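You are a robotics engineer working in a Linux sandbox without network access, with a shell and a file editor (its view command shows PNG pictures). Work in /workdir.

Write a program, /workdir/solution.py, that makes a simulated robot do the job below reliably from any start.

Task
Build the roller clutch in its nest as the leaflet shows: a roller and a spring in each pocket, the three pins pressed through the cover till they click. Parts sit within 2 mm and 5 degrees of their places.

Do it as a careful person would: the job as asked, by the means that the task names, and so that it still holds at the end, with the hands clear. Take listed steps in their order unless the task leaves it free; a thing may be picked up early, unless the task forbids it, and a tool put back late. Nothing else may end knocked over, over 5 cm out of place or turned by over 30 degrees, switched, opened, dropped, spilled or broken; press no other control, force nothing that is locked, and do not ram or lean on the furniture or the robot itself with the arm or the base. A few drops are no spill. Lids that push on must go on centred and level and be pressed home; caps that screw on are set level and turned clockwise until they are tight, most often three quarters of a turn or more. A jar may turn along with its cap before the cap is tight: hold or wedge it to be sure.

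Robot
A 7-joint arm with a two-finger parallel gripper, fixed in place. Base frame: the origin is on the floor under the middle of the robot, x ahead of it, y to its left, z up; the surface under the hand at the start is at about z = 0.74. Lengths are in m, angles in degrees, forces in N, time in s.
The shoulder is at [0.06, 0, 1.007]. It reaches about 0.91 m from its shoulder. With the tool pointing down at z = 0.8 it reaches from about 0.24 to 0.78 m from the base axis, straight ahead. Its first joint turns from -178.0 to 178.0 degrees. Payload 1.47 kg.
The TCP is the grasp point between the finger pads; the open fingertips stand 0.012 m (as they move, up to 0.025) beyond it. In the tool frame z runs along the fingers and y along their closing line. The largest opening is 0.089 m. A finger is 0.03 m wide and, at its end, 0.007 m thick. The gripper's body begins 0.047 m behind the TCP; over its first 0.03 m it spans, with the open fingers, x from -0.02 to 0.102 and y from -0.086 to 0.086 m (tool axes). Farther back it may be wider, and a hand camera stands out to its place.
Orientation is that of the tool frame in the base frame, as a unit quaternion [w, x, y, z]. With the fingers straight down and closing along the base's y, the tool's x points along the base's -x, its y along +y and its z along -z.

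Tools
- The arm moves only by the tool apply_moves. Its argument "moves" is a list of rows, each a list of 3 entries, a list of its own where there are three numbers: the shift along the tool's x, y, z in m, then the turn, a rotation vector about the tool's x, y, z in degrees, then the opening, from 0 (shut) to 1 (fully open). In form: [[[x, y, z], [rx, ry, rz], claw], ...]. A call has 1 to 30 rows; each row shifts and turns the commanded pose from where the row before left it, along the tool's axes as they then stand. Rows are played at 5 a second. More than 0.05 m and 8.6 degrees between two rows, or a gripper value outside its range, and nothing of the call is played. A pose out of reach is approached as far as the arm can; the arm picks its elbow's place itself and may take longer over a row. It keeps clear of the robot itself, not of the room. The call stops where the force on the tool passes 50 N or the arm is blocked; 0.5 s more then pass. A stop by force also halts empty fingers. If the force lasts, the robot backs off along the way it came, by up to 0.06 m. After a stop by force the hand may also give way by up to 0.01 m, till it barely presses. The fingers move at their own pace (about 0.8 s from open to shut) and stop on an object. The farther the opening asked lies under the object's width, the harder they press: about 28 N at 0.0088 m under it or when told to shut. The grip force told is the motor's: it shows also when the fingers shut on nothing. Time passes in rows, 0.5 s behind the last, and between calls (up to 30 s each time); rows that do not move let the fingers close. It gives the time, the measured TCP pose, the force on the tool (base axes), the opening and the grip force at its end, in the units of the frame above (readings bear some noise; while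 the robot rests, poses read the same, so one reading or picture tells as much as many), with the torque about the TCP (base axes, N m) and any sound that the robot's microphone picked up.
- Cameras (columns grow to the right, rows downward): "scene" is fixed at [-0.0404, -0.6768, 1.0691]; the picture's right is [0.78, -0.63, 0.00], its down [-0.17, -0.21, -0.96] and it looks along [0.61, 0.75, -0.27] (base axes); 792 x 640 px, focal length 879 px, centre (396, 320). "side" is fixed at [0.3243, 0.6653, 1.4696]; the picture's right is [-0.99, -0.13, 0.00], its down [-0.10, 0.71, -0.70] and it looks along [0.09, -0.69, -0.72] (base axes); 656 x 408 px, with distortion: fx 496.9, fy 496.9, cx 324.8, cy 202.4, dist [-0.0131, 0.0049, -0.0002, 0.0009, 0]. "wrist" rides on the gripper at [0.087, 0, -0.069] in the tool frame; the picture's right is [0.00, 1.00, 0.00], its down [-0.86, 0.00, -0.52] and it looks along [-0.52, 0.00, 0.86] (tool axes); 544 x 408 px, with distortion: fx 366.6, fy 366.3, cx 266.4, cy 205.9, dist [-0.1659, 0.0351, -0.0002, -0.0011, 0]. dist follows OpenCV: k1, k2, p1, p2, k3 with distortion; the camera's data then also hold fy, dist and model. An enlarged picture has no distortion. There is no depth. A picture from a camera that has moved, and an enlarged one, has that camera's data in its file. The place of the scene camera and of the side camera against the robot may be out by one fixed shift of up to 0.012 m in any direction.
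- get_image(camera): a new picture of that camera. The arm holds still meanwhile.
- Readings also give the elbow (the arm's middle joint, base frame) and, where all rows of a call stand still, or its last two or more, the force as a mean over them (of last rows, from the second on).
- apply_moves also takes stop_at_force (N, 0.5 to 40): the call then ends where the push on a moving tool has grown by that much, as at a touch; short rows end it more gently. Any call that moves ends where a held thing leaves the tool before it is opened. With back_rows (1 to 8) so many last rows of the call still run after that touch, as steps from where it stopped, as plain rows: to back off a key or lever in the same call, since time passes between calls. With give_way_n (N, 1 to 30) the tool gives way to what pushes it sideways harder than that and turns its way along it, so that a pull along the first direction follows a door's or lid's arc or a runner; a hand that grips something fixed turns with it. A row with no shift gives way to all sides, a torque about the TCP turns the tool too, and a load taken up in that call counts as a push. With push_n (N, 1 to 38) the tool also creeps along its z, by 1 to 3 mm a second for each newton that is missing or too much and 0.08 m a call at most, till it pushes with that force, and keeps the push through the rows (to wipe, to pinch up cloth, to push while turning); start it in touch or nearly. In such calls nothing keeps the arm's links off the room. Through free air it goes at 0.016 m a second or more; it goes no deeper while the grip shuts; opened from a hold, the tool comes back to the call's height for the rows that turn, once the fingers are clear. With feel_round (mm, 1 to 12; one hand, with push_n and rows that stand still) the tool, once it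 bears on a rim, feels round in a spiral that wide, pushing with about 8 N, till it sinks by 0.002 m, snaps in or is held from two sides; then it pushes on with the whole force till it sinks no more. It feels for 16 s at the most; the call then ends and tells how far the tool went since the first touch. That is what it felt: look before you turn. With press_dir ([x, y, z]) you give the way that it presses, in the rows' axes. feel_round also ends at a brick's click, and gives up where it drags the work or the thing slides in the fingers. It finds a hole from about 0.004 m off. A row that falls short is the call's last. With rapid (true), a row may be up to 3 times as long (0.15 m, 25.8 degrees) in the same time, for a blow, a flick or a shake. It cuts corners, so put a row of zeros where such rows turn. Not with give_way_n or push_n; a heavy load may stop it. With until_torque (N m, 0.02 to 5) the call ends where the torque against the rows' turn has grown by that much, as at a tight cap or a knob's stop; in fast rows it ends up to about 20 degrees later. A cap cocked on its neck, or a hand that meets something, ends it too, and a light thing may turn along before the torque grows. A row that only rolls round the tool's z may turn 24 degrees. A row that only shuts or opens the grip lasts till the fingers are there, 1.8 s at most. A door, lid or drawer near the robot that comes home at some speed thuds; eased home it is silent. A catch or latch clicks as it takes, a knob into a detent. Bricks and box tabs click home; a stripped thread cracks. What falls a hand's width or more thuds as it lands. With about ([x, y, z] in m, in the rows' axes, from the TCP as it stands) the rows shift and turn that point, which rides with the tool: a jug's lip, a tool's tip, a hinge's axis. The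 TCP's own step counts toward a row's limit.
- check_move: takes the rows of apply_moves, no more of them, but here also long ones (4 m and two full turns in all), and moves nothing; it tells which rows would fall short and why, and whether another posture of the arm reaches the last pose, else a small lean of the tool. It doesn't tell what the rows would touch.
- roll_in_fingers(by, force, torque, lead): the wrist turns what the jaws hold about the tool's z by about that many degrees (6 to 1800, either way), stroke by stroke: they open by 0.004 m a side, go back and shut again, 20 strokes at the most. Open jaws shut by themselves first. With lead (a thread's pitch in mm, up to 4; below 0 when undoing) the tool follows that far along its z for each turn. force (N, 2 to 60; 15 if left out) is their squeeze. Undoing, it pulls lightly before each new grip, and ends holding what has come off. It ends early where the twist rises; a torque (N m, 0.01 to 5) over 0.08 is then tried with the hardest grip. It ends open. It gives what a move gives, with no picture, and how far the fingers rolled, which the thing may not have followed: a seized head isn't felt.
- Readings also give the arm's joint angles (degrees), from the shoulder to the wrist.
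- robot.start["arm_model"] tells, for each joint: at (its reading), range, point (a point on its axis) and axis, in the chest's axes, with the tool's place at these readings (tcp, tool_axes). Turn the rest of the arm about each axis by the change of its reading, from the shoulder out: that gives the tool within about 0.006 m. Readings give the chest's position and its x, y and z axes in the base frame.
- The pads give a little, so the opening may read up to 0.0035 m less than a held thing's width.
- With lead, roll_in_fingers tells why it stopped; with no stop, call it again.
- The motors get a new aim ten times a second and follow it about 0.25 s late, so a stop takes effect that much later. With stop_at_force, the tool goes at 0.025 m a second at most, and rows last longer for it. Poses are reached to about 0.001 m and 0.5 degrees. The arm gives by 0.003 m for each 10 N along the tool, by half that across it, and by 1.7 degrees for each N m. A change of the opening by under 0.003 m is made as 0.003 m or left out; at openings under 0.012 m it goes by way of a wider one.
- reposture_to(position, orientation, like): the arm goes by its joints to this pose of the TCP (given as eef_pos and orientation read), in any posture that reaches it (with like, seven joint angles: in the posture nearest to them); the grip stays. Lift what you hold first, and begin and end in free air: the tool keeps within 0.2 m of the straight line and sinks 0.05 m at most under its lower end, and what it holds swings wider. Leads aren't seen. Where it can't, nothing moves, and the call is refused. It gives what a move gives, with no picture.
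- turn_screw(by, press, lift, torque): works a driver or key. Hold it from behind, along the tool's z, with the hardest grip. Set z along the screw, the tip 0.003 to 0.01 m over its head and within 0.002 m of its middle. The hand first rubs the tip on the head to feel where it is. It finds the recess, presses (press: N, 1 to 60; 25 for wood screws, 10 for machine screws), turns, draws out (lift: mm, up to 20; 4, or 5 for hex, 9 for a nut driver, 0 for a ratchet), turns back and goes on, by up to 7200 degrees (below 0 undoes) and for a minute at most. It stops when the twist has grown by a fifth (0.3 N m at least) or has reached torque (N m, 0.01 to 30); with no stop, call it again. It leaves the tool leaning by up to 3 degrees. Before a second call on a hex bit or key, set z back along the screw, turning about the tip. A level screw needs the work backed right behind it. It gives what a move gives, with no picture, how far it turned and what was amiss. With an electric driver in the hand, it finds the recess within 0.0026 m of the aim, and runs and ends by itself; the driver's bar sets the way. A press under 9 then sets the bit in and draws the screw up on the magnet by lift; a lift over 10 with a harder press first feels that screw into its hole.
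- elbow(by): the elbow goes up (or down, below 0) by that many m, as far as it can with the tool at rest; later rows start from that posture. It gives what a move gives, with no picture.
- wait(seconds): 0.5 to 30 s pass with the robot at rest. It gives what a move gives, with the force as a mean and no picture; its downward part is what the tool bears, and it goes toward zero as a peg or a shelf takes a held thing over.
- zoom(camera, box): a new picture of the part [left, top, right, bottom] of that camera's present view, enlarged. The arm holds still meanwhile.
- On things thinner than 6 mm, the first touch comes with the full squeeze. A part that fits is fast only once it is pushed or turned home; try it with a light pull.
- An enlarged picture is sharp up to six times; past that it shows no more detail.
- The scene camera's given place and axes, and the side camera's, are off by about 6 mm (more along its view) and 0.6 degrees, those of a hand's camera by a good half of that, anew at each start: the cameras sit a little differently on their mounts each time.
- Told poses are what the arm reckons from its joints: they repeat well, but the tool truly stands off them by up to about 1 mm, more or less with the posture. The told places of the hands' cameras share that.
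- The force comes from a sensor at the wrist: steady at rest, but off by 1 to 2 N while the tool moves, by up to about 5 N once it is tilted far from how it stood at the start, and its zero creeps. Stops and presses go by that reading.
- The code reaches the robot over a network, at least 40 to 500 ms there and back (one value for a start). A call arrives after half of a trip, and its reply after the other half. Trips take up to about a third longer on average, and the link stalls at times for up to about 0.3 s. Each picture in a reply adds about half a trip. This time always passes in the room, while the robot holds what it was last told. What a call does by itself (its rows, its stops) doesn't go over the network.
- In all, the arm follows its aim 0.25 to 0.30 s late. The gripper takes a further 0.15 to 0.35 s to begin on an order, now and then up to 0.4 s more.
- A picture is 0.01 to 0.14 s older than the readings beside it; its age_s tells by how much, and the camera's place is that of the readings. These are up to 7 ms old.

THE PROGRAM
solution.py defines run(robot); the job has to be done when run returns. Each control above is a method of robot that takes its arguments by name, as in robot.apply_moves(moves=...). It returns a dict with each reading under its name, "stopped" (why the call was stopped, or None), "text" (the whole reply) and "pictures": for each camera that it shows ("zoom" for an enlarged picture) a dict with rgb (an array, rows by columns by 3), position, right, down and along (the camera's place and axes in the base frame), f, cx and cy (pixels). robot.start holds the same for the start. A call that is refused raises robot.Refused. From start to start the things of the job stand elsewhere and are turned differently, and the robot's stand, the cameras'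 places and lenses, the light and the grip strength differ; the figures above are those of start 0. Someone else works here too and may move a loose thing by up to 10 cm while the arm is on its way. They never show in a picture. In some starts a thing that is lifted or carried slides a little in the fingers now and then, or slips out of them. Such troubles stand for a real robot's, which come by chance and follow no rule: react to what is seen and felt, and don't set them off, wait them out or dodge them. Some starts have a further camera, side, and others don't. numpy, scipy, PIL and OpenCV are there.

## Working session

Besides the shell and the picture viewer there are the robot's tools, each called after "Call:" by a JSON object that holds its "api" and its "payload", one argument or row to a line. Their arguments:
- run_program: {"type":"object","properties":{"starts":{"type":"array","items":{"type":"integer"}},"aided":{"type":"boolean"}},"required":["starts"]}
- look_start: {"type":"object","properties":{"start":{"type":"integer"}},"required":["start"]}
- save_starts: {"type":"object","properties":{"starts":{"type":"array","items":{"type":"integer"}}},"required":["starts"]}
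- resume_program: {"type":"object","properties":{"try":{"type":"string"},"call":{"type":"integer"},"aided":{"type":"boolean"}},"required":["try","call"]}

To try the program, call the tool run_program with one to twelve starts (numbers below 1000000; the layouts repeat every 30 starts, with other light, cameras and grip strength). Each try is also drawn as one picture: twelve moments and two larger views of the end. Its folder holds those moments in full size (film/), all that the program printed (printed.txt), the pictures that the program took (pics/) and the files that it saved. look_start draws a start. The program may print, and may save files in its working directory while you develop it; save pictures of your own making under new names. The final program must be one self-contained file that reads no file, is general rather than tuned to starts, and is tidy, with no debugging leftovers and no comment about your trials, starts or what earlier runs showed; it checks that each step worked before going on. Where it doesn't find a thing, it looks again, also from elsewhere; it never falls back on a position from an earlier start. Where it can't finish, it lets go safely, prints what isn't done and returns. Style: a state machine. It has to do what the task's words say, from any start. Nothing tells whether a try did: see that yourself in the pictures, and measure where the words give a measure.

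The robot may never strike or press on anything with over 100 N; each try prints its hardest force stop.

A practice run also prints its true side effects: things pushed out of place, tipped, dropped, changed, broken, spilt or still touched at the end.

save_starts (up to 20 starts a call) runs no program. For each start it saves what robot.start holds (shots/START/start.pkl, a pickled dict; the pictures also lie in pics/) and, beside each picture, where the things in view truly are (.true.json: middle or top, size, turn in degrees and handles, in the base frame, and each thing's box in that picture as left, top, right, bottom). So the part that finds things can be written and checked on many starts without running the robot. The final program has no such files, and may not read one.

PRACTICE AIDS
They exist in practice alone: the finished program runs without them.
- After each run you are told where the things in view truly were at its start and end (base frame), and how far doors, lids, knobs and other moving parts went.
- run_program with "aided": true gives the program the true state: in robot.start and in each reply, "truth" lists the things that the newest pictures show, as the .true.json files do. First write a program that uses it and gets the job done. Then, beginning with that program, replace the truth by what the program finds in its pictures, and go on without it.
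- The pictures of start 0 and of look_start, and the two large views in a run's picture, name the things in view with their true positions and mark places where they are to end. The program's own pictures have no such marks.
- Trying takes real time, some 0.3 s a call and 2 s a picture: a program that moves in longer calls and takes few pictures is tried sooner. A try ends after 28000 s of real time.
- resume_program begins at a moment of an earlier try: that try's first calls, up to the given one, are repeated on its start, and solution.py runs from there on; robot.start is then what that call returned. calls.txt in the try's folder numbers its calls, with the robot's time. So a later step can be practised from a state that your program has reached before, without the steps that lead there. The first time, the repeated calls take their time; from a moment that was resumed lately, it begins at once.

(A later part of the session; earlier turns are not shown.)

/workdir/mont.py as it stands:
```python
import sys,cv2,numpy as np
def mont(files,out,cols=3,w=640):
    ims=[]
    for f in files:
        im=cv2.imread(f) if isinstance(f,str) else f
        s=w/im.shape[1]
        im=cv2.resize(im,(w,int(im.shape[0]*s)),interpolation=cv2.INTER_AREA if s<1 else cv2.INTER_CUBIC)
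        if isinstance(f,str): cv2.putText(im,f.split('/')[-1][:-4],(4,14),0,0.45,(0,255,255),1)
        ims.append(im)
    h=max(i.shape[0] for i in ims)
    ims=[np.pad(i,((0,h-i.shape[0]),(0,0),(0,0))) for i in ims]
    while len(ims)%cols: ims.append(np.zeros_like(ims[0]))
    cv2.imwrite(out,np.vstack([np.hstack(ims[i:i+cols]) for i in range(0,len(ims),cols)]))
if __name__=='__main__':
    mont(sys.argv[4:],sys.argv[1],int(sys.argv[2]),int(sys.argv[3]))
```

```bash
cd /workdir; cut -c1-900 runs/005_start0/printed.txt | awk 'NR<48 || NR%4==0' | head -90
```

```text
repost clock: 2.9
eef_pos: [0.5003, 0.0004, 0.9501]
orientation: [-0.002, 0.708, -0.706, -0.002]
ft_force: [-0.1, 0.1, 0.0]
ft_torque: [-0.02, -0.02, 0.0]
grip_width: 0.0887
gripper_force: 0.1
joint angles: [-3.6, -4.4, 3.4, 124.8, 0.7, 59.7, 89.3]
elbow: [0.09, 0.001, 1.303]
chest position: [-0.0001, -0.0001, 1.007]
chest axes: [[1.0, 0.0, 0.0], [0.0, 1.0, 0.0], [0.0, 0.0, 1.0]]
{'stopped': None, 'text': 'every row is in reach', 'every row is in reach': '', 'truth': [{'name': 'clutch roller', 'centre': [0.317, 0.222, 0.749], 'size': [0.012, 0.012, 0.019], 'yaw': -149.0, 'tilt': 0, 'foot_top_z': [0.74, 0.759]}, {'name': 'accordion spring', 'centre': [0.376, 0.159, 0.749], 'size': [0.011, 0.009, 0.019], 'yaw': 69.0, 'tilt': 0, 'foot_top_z': [0.74, 0.759]}, {'name': 'clutch roller', 'centre': [0.413, -0.085, 0.749], 'size': [0.012, 0.012, 0.019], 'yaw': -8.0, 'tilt': 0, 'foot_top_z': [0.74, 0.759]}, {'name': 'accordion spring', 'centre': [0.438, 0.256, 0.749], 'size': [0.011, 0.009, 0.019], 'yaw': 114.0, 'tilt': 0, 'foot_top_z': [0.74, 0.759]}, {'name': 'clutch roller', 'centre': [0.704, -0.021, 0.749], 'size': [0.012, 0.012, 0.019], 'yaw': -51.0, 'tilt': 0, 'foot_top_z': [0.74, 0.759]}, {'name': 'accordion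 spring', 'centre': [0.446, 0.115, 0.749], 'size': [0.011, 
{'stopped': None, 'text': "would fall short: row 1 (row 1: the arm would meet the robot's body; short by 0.119 m and 0.0 degrees; no clear posture reaches the last pose from here)", 'would fall short': "row 1 (row 1: the arm would meet the robot's body; short by 0.119 m and 0.0 degrees; no clear posture reaches the last pose from here)", 'truth': [{'name': 'clutch roller', 'centre': [0.317, 0.222, 0.749], 'size': [0.012, 0.012, 0.019], 'yaw': -149.0, 'tilt': 0, 'foot_top_z': [0.74, 0.759]}, {'name': 'accordion spring', 'centre': [0.376, 0.159, 0.749], 'size': [0.011, 0.009, 0.019], 'yaw': 69.0, 'tilt': 0, 'foot_top_z': [0.74, 0.759]}, {'name': 'clutch roller', 'centre': [0.413, -0.085, 0.749], 'size': [0.012, 0.012, 0.019], 'yaw': -8.0, 'tilt': 0, 'foot_top_z': [0.74, 0.759]}, {'name': 'accordion spring', 'centre': [0.438, 0.256, 0.749], 'size': [0.011, 0.009, 0.019], 'yaw': 114.0, 'tilt
go [0.5656 0.017  0.8564] err mm [ 0.69 -0.69 -0.24] deg [ 0.22  0.06 -0.34] F [0.1, 0.1, 0.1] w 0.0887 0.1 t 5.4 None [0.1, 14.8, 1.8, 117.6, -0.3, 47.7, 152.3]
go [0.5656 0.017  0.8564] err mm [-0.01 -0.39 -0.14] deg [ 0.22  0.06 -0.09] F [-0.1, 0.1, 0.2] w 0.0887 0.1 t 6.7 None [0.0, 14.7, 1.8, 117.7, -0.3, 47.6, 152.2]
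go [0.5665 0.0165 0.8564] err mm [-0.2   0.33 -0.04] deg [0.   0.16 0.16] F [0.1, -0.4, 0.0] w 0.0887 0.1 t 9.1 None [-5.8, 15.0, 8.1, 117.4, -2.9, 47.9, 93.8]
go [0.5665 0.0165 0.8564] err mm [-0.1   0.23  0.06] deg [0.   0.16 0.  ] F [0.0, 0.0, -0.1] w 0.0887 0.1 t 10.3 None [-5.8, 15.0, 8.1, 117.4, -2.8, 47.9, 93.9]
go [0.5674 0.017  0.8564] err mm [-0.59 -0.09  0.16] deg [-0.17 -0.19 -0.02] F [0.0, 0.0, 0.2] w 0.0887 0.0 t 12.8 None [-11.9, 15.2, 14.6, 117.6, -5.3, 47.6, 35.7]
go [0.5674 0.017  0.8564] err mm [-0.29 -0.39  0.06] deg [-0.06 -0.22 -0.13] F [0.0, -0.1, -0.2] w 0.0887 0.2 t 14.1 None [-11.9, 15.3, 14.5, 117.6, -5.2, 47.5, 35.7]
go [0.5674 0.018  0.8564] err mm [-1.09 -0.01 -0.54] deg [-0.05 -0.25  0.02] F [0.0, 0.0, 0.0] w 0.0887 0.0 t 16.5 None [-18.4, 15.7, 21.4, 117.7, -7.7, 47.6, -22.4]
go [0.5674 0.018  0.8564] err mm [-0.99  0.09 -0.34] deg [ 0.06 -0.22 -0.2 ] F [0.0, -0.1, 0.2] w 0.0887 0.0 t 17.7 None [-18.3, 15.7, 21.4, 117.7, -7.7, 47.7, -22.3]
go [0.5665 0.0185 0.8564] err mm [-0.6  -0.13 -0.04] deg [-0.   -0.16  0.32] F [0.0, 0.1, -0.1] w 0.0887 0.1 t 20.2 None [-25.4, 16.5, 28.9, 117.8, -10.6, 47.9, -80.6]
go [0.5665 0.0185 0.8564] err mm [-0.4  -0.03  0.06] deg [ 0.08 -0.24  0.08] F [-0.1, -0.1, -0.2] w 0.0887 0.1 t 21.4 None [-25.3, 16.5, 28.8, 117.8, -10.6, 47.9, -80.5]
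go [0.5656 0.018  0.8564] err mm [0.29 0.09 0.06] deg [0.14 0.08 0.2 ] F [-0.1, 0.1, -0.2] w 0.0887 0.1 t 23.9 None [-35.1, 18.8, 39.3, 117.2, -15.3, 49.2, -137.3]
go [0.5656 0.018  0.8564] err mm [-0.01  0.09  0.36] deg [ 0.08 -0.14 -0.02] F [-0.2, 0.1, -0.2] w 0.0887 0.1 t 25.1 None [-35.0, 18.6, 39.2, 117.5, -15.4, 48.9, -137.0]
go [0.5656 0.018  0.8564] err mm [-0.01  0.09  0.36] deg [ 0.08 -0.14 -0.02] F [-0.3, 0.0, -0.1] w 0.0887 0.0 t 26.1 None [-35.0, 18.6, 39.2, 117.5, -15.4, 48.9, -137.0]
go [ 0.6    -0.0019  0.8759] err mm [0.06 0.16 0.19] deg [-0.06 -0.32 -0.09] F [-0.1, 0.3, 0.0] w 0.0887 0.1 t 27.6 None [-27.6, 48.6, 35.7, 69.0, -9.2, 95.6, -144.5]
go [ 0.6    -0.0019  0.8759] err mm [-0.14  0.06 -0.11] deg [-0.14 -0.18 -0.05] F [0.1, 0.0, -0.3] w 0.0887 0.0 t 28.9 None [-27.5, 48.7, 35.7, 68.9, -9.3, 95.7, -144.5]
go [ 0.6    -0.0019  0.8759] err mm [-0.14 -0.14  0.19] deg [0.19 0.17 0.27] F [-0.2, 0.1, -0.2] w 0.0887 0.1 t 32.9 None [-14.0, 19.5, 15.1, 108.1, -6.1, 53.4, -26.2]
go [ 0.533  -0.0019  0.8759] err mm [-0.16 -0.04 -0.31] deg [-0.03  0.21  0.08] F [-0.1, 0.3, 0.5] w 0.0887 0.1 t 34.5 None [-23.8, -2.0, 22.7, 143.3, 56.3, 19.6, -81.7]
go [ 0.533  -0.0019  0.8759] err mm [ 0.24 -0.04  0.09] deg [-0.    0.22 -0.02] F [-0.2, 0.2, 0.3] w 0.0887 0.0 t 35.8 None [-23.8, -2.0, 22.7, 143.2, 56.1, 19.7, -81.5]
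go [ 0.533  -0.0019  0.8759] err mm [ 0.04  0.06 -0.01] deg [-0.16  0.16 -0.16] F [0.0, 0.2, -0.2] w 0.0887 0.0 t 39.8 None [-26.4, 8.1, 26.8, 124.1, -5.1, 48.9, 93.7]
go [0.5665 0.0562 0.8759] err mm [ 0.8  -0.93  0.09] deg [ 0.02 -0.16  0.04] F [-0.2, 0.3, 0.3] w 0.0887 0.0 t 42.0 None [-6.7, 23.0, 28.3, 107.2, -42.5, 71.2, 131.8]
go [0.5665 0.0562 0.8759] err mm [-0.2  -0.13 -0.11] deg [ 0.02 -0.16  0.04] F [-0.2, 0.4, 0.1] w 0.0887 0.0 t 44.0 None [-6.6, 22.9, 28.4, 107.3, -42.5, 71.2, 131.9]
go [ 0.5665 -0.0174  0.8577] err mm [-0.3  -0.2   0.36] deg [ 0.2  -0.03  0.16] F [-0.2, 0.1, -0.1] w 0.0887 0.0 t 46.4 None [-45.1, 21.2, 38.5, 115.5, 9.0, 50.9, 75.8]
go [ 0.5665 -0.0174  0.8577] err mm [-0.3  -0.    0.36] deg [ 0.2  -0.03  0.16] F [-0.1, 0.3, -0.1] w 0.0887 0.1 t 47.7 None [-45.0, 21.2, 38.5, 115.5, 9.0, 50.9, 75.8]
go [ 0.5665 -0.0174  0.92  ] err mm [ 0.4 -0.4  0.2] deg [ 0.16 -0.16  0.  ] F [-0.4, 0.2, -0.2] w 0.0887 0.0 t 49.3 None [-35.3, 11.6, 35.2, 113.2, -7.6, 57.4, 93.4]
go [0.433  0.0487 0.8449] err mm [-0.7  -0.83  0.09] deg [ 0.02 -0.47  0.13] F [-0.3, 0.3, -0.1] w 0.0887 0.0 t 50.8 None [-19.1, 3.1, 41.4, 137.8, -36.9, 58.6, 137.3]
go [0.433  0.0487 0.8449] err mm [-0.1  -0.33  0.39] deg [ 0.1  -0.19  0.22] F [-0.2, 0.2, -0.1] w 0.0887 0.1 t 52.0 None [-19.1, 3.2, 41.4, 137.6, -36.7, 58.7, 137.1]
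go [ 0.433  -0.0327  0.833 ] err mm [ 0.9  -0.51  0.29] deg [-0.05  0.04  0.25] F [0.0, 0.5, -0.6] w 0.0887 0.0 t 54.2 None [-28.9, -1.0, 14.9, 142.6, 27.4, 46.8, 55.3]
go [ 0.433  -0.0327  0.833 ] err mm [ 0.5  -0.31  0.09] deg [-0.13  0.12  0.27] F [-0.2, 0.3, -0.4] w 0.0887 0.0 t 55.5 None [-28.9, -1.0, 15.0, 142.7, 27.2, 46.8, 55.5]
go [ 0.433  -0.0327  0.88  ] err mm [-0.1  -0.61  0.  ] deg [ 0.11 -0.2   0.  ] F [-0.1, 0.3, 0.1] w 0.0887 0.1 t 57.3 None [-33.7, -12.6, 28.3, 144.2, 8.3, 47.1, 108.3]
go [ 0.4105 -0.0057  0.8391] err mm [-0.11 -0.55  0.45] deg [ 0.15 -0.18  0.05] F [-0.4, 0.2, 0.3] w 0.0887 0.0 t 59.0 None [-29.7, -16.1, 28.5, 157.5, 27.1, 31.4, 120.8]
go [ 0.4105 -0.0057  0.8391] err mm [ 0.29 -0.25  0.35] deg [ 0.22 -0.04  0.07] F [-0.4, 0.1, 0.1] w 0.0887 0.1 t 60.3 None [-29.7, -16.0, 28.5, 157.4, 27.0, 31.3, 120.8]
go [ 0.4105 -0.0057  0.92  ] err mm [-0.11 -0.95  0.3 ] deg [-0.08 -0.08  0.16] F [-0.5, 0.1, -0.1] w 0.0887 0.0 t 62.5 None [-24.4, -21.6, 22.3, 144.9, 9.7, 55.5, 80.8]
go [0.395  0.0597 0.8449] err mm [ 0.2  -0.43  0.49] deg [-0.23 -0.1  -0.06] F [-0.4, -0.1, 0.5] w 0.0887 0.0 t 64.0 None [-32.2, -4.7, 58.0, 143.6, -29.3, 56.9, 135.5]
go [0.395  0.0597 0.8449] err mm [-0.1  -0.53  0.49] deg [-0.21 -0.08  0.02] F [-0.5, 0.4, 0.2] w 0.0887 0.0 t 65.2 None [-32.1, -4.8, 57.9, 143.6, -29.1, 56.8, 135.3]
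go [ 0.395  -0.0217  0.833 ] err mm [ 0.2  -0.61  0.19] deg [0.11 0.01 0.41] F [-0.4, 0.0, -0.3] w 0.0887 0.0 t 67.4 None [-25.9, -8.1, 12.2, 150.3, 29.7, 46.7, 53.5]
go [0.3725 0.0053 0.8391] err mm [ 0.29 -0.45  0.25] deg [-0.18  0.08  0.15] F [-0.5, 0.3, 0.2] w 0.0887 0.0 t 73.3 None [-25.5, -25.1, 27.5, 164.2, 31.1, 33.9, 120.1]
go [ 0.661  -0.0627  0.829 ] err mm [0.8  2.19 1.29] deg [-0.3  -0.19  0.13] F [-0.2, 0.8, 0.1] w 0.0887 0.0 t 81.1 None [-45.7, 46.9, 45.1, 88.5, -13.7, 58.9, 87.1]
go [ 0.6385 -0.0357  0.8351] err mm [0.09 0.45 0.45] deg [ 0.01 -0.1  -0.06] F [-0.6, 0.2, 0.3] w 0.0887 0.0 t 87.2 None [-35.6, 29.1, 33.3, 108.8, -14.1, 39.3, 148.6]
eef_pos: [0.7078, 0.1925, 0.8448]
grip_width: 0.0887
out of reach, approached as far as the arm can: row 6 (row 6: the arm is stretched; short by 0.018 m and 2.0 degrees)
go [0.7078 0.1925 0.8448] err mm [ 0.3 -0.5 -0.1] deg [-0.    0.16 -0.04] F [-0.5, 0.1, 0.4] w 0.0887 0.0 t 92.9 None [23.2, 76.7, 20.4, 18.0, -45.5, 100.3, 117.6]
go [0.6925 0.1533 0.8341] err mm [-0.31 -0.15  0.35] deg [0.01 0.26 0.06] F [-1.1, 0.3, -0.1] w 0.0887 0.2 t 100.3 None [-10.2, 40.4, 28.8, 89.9, -20.0, 45.8, 169.1]
go [0.394  0.1137 0.8529] err mm [ 0.4  -0.93  1.29] deg [-0.06  0.23 -0.07] F [-0.6, 0.4, 0.3] w 0.0887 0.1 t 107.2 None [-9.5, 1.7, 43.1, 136.7, -29.8, 64.3, 142.2]
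go [0.3715 0.0593 0.8471] err mm [ 0.39 -0.75  1.65] deg [-0.14  0.33  0.17] F [-0.4, 0.1, 0.3] w 0.0887 0.1 t 114.1 None [-15.2, -26.5, 27.4, 163.6, 28.8, 34.6, 132.3]
go [ 0.355  -0.1843  0.8439] err mm [ 0.3  -0.23  2.69] deg [-0.31 -0.13  0.12] F [-0.6, 0.3, 0.3] w 0.0887 0.1 t 120.8 None [-45.2, -17.0, 25.5, 159.9, -45.1, 32.2, 108.0]
go [ 0.3325 -0.2387  0.8381] err mm [ 0.59 -0.75  3.05] deg [-0.28  0.06 -0.11] F [-0.6, 0.2, 0.3] w 0.0887 0.0 t 127.6 None [-39.8, -9.0, -5.5, 150.5, 14.5, 37.5, 88.5]
go [ 0.502  -0.1863  0.8479] err mm [ 0.7  -0.13  2.99] deg [-0.23 -0.06  0.1 ] F [-0.6, 0.2, 0.3] w 0.0887 0.0 t 134.0 None [-27.2, 10.0, 15.1, 129.6, -50.3, 45.4, 115.3]
go [ 0.4795 -0.2407  0.8421] err mm [ 0.59 -0.25  3.65] deg [-0.42  0.13 -0.12] F [-0.1, 0.3, 0.1] w 0.0887 0.2 t 140.9 None [-45.1, 10.4, 12.6, 127.4, 10.3, 39.0, 104.6]
eef_pos: [0.4804, -0.2409, 0.954]
grip_width: 0.0887
joints allow a turn about the tool's z of: [80.0, -260.0]
go [ 0.3059 -0.2495  1.0391] err mm [0.82 0.5  0.  ] deg [-0.05  0.1   0.36] F [-0.2, 0.3, -0.1] w 0.0887 0.1 t 147.6 None [-52.2, -25.1, 5.7, 129.1, 2.4, 76.0, 81.1]
go [ 0.3059 -0.2495  1.0391] err mm [ 0.62  0.5  -0.1 ] deg [0.11 0.32 0.12] F [-0.5, 0.3, -0.2] w 0.012 0.0 t 161.3 None [-35.1, -25.1, -8.3, 128.9, -3.7, 76.3, -2.8]
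go [ 0.3068 -0.2495  1.0391] err mm [1.02 0.4  0.  ] deg [0.11 0.32 0.12] F [-0.4, 0.3, -0.2] w 0.0887 0.0 t 167.3 None [-35.0, -24.9, -8.3, 128.8, -3.7, 76.2, -2.7]
```

```bash
cd /workdir; cat > dev/view.py <<'E'
import pickle,sys,cv2
sys.path.insert(0,'/workdir')
from mont import mont
L=pickle.load(open(sys.argv[1],'rb'))
sel=eval(sys.argv[2]); ims=[]
for i in sel:
    im=L[i]['pic']['rgb'][...,::-1].copy(); cv2.putText(im,f"{i} {L[i]['tag']}",(4,14),0,0.5,(0,255,255),1); ims.append(im)
mont(ims,'/workdir/pics/a.png',int(sys.argv[3]),int(sys.argv[4]))
print(len(L))
E
python3 dev/view.py runs/005_start0/log.pkl "[10,11,13,14,15,16,17,18,19,20,22,23,25,26,28,29]" 4 480
```

```text
42
```

View /workdir/pics/a.png

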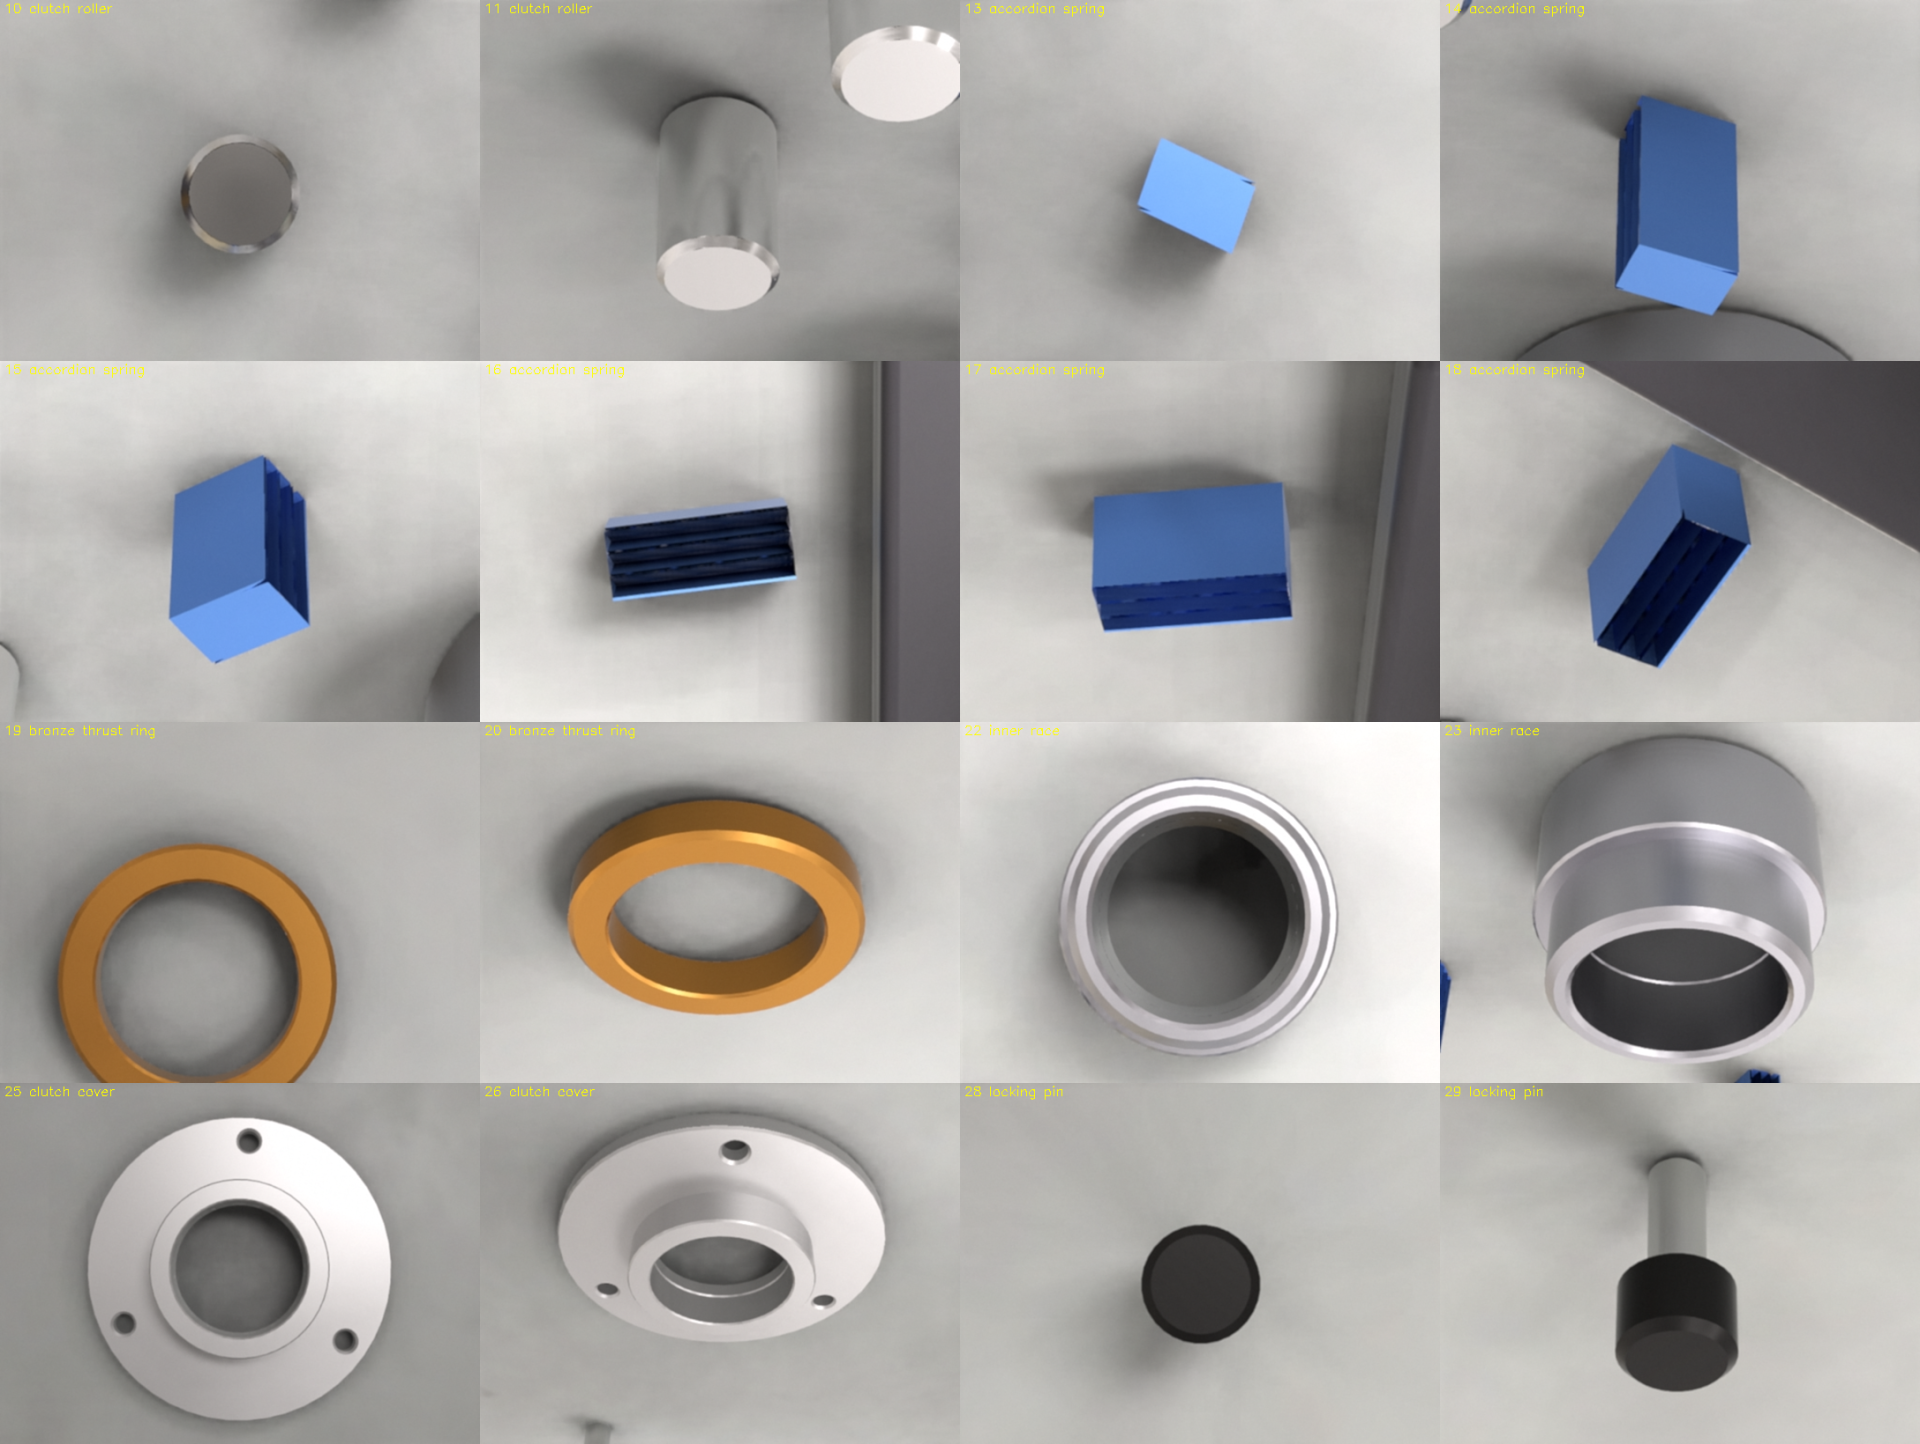

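```bash
cd /workdir; python3 dev/view.py runs/005_start0/log.pkl "[31,33,35,37,39,40,41,36,38]" 3 620
```

```text
42
```

View /workdir/pics/a.png

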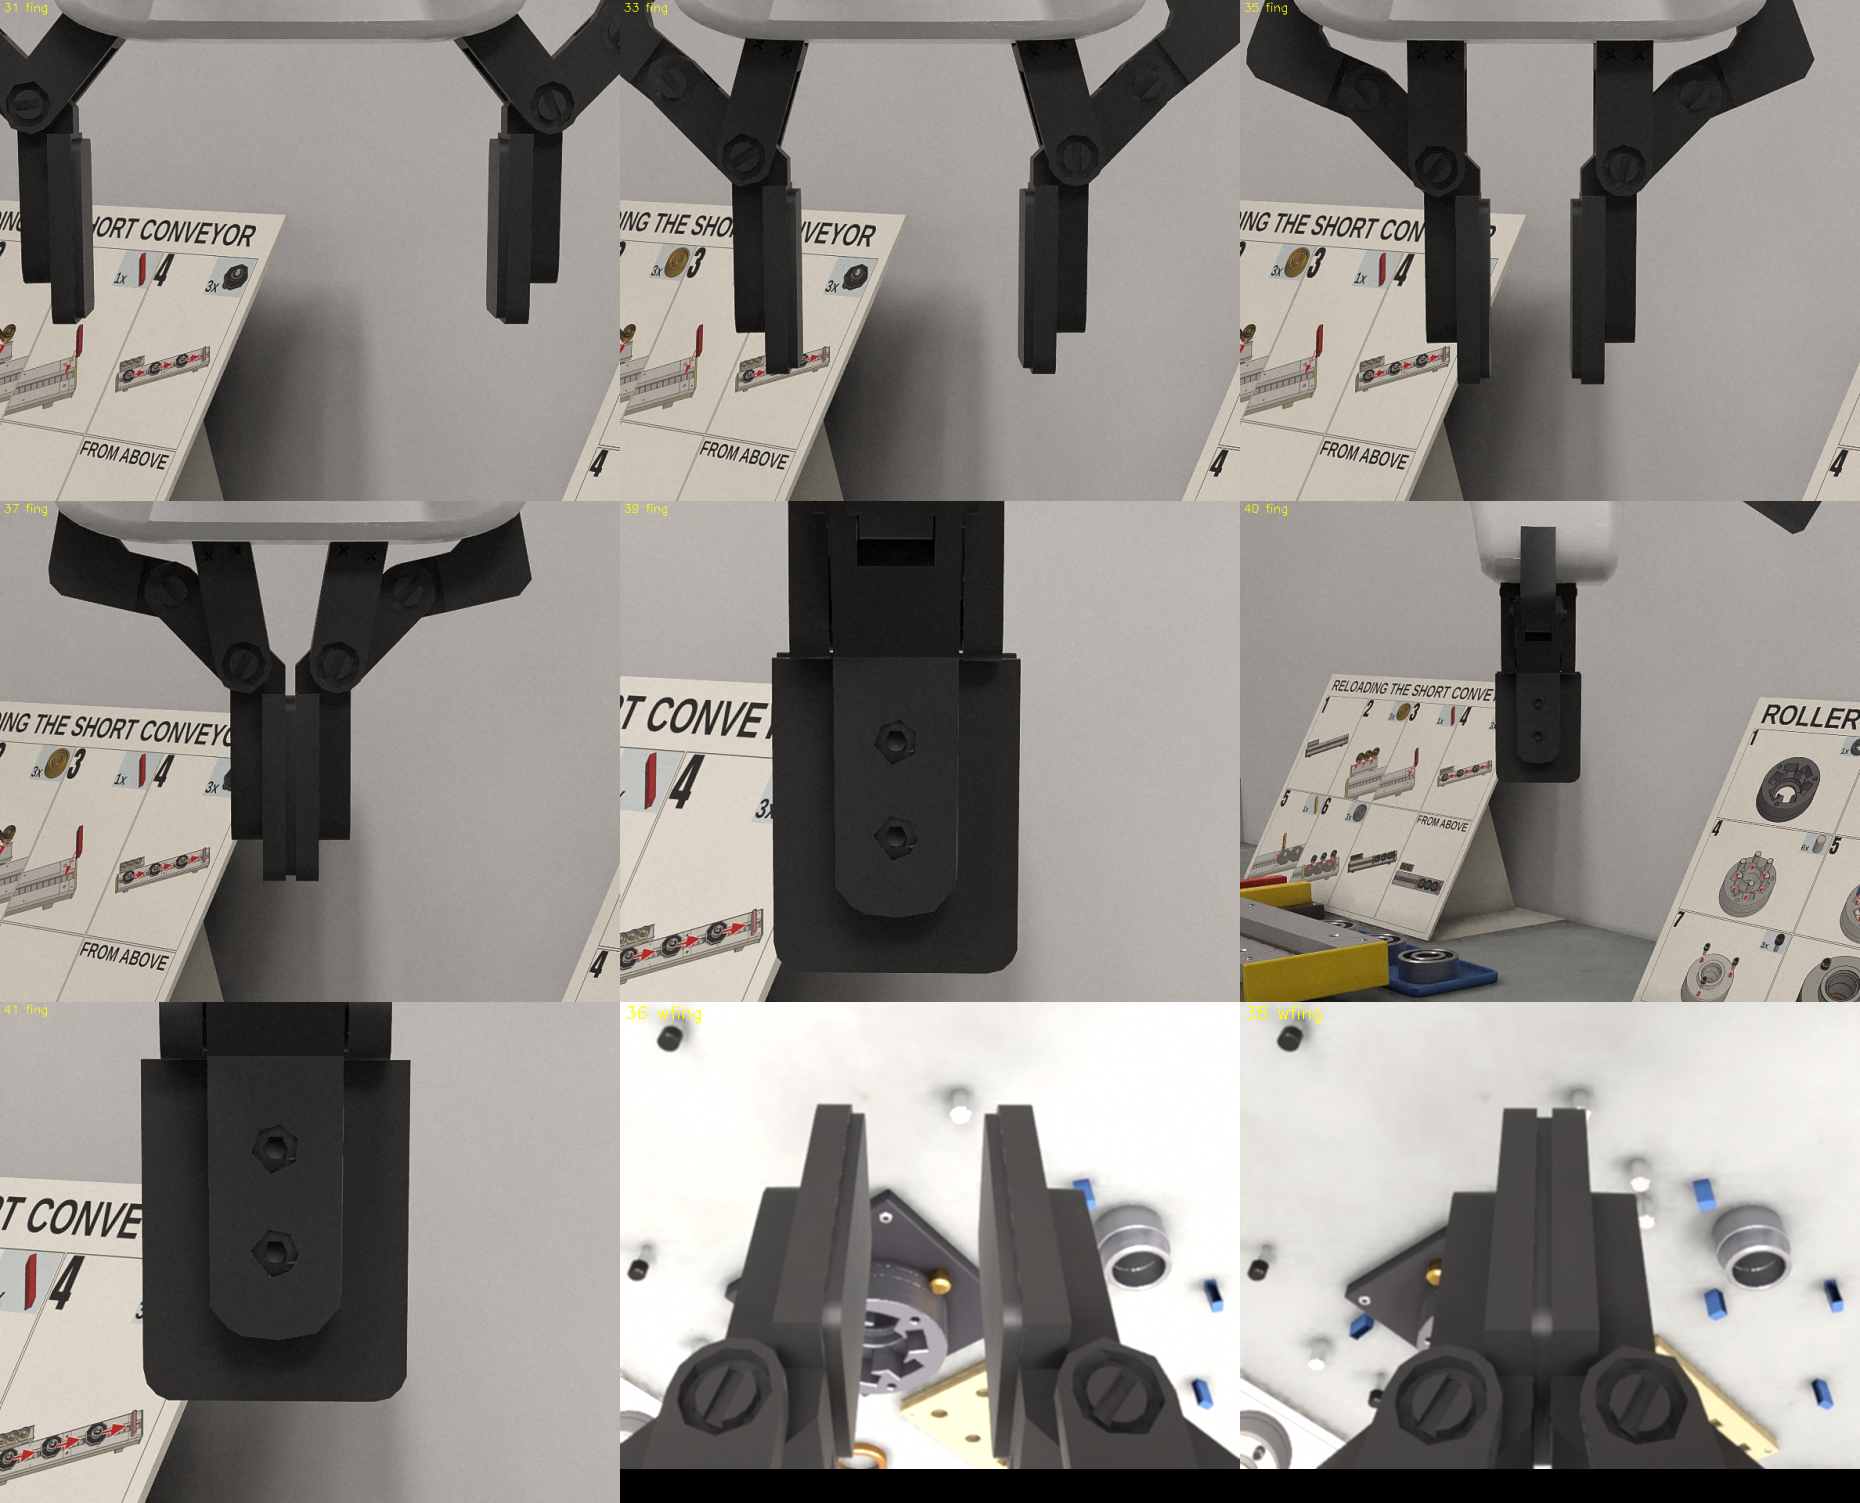

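```bash
cd /workdir; cat > dev/t1.py <<'E'
import pickle,numpy as np,cv2
from scipy.spatial.transform import Rotation as Rot
L=pickle.load(open('runs/005_start0/log.pkl','rb'))
A=[]
for l in L:
    w=l['pic']
    if l['tag']=='fing': continue
    q=l['ori'];R=Rot.from_quat(q[1:]+q[:1]).as_matrix()
    A.append(np.r_[R.T@(w['position']-l['eef'])*1e3,R.T@w['along'],R.T@w['right']])
A=np.array(A); np.set_printoptions(precision=4,suppress=True,linewidth=150)
print(np.median(A,0),A.std(0))
def rect(w,c,z,half,res):
    g=np.arange(-half,half,res); X,Y=np.meshgrid(g,-g)
    P=np.stack([X+c[0],Y+c[1],0*X+z],-1)-w['position']
    d=P@w['along']; u=w['cx']+w['f']*(P@w['right'])/d-.5; v=w['cy']+w['f']*(P@w['down'])/d-.5
    return cv2.remap(w['rgb'][...,::-1],u.astype('f4'),v.astype('f4'),cv2.INTER_CUBIC)
from mont import mont
for z in (0.785,):
    mont([rect(L[i]['pic'],(0.5665,0.0175),z,0.06,0.0002) for i in (0,1,2,3,6,7)],'pics/a.png',3,600)
E
PYTHONPATH=. python3 dev/t1.py
```

```text
Traceback (most recent call last):
  File "/workdir/dev/t1.py", line 1, in <module>
    import pickle,numpy as np,cv2
ModuleNotFoundError: No module named 'cv2'
```

View /workdir/pics/a.png

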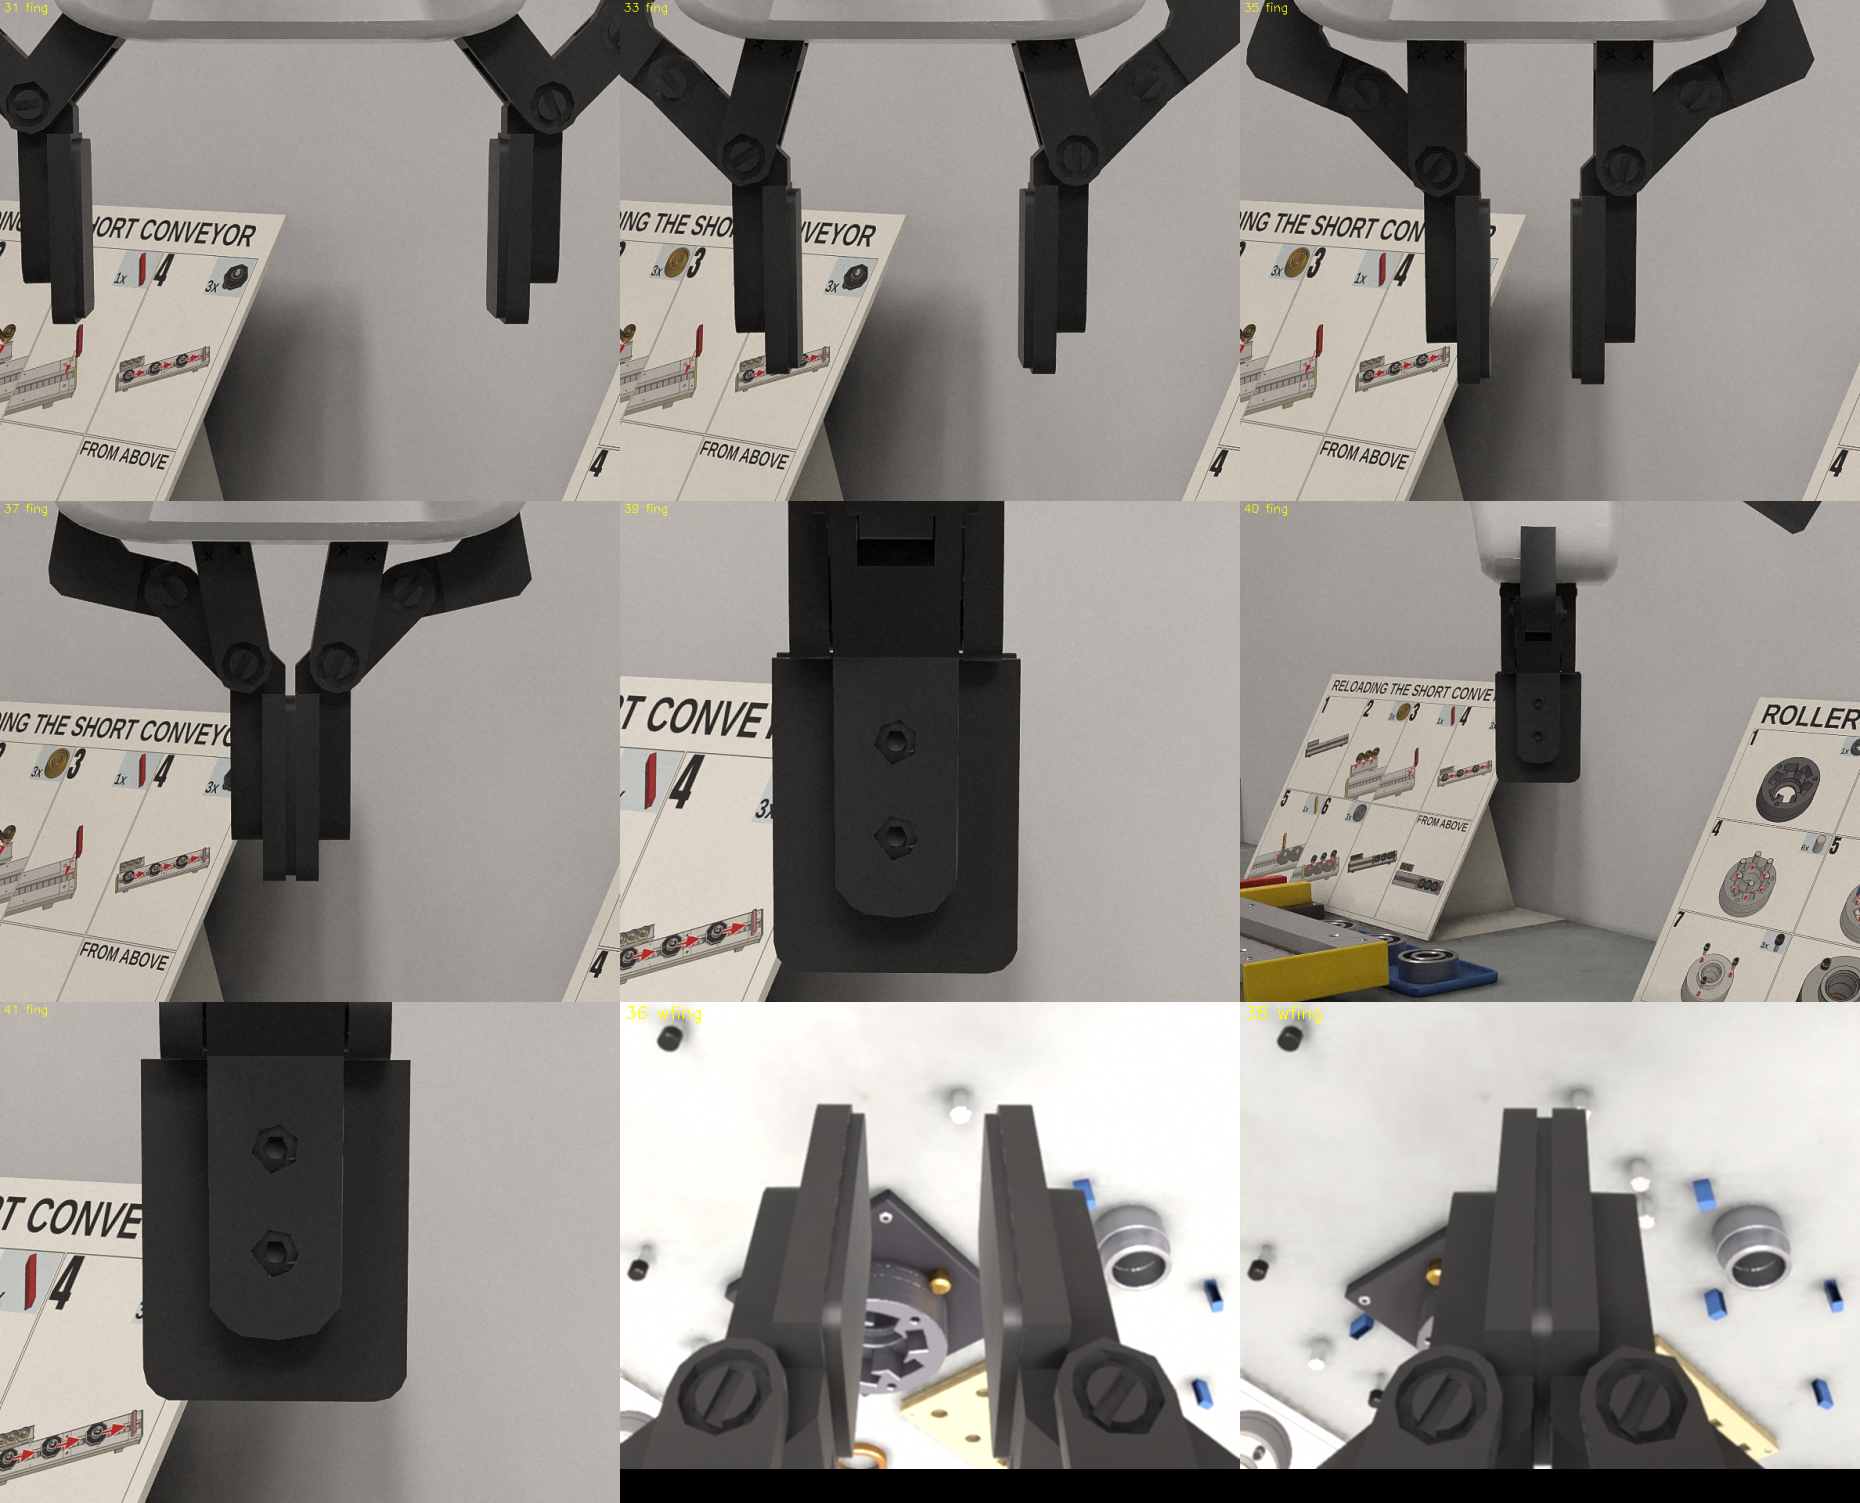

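```bash
cd /workdir; cp mont.py dev/; rm pics/a.png; python3 dev/t1.py
```

```text
[ 87.0198   0.0137 -69.3166  -0.517    0.0001   0.856    0.0013   1.       0.001 ] [0.2213 0.2507 0.2047 0.0007 0.0013 0.0004 0.001  0.     0.0013]
```

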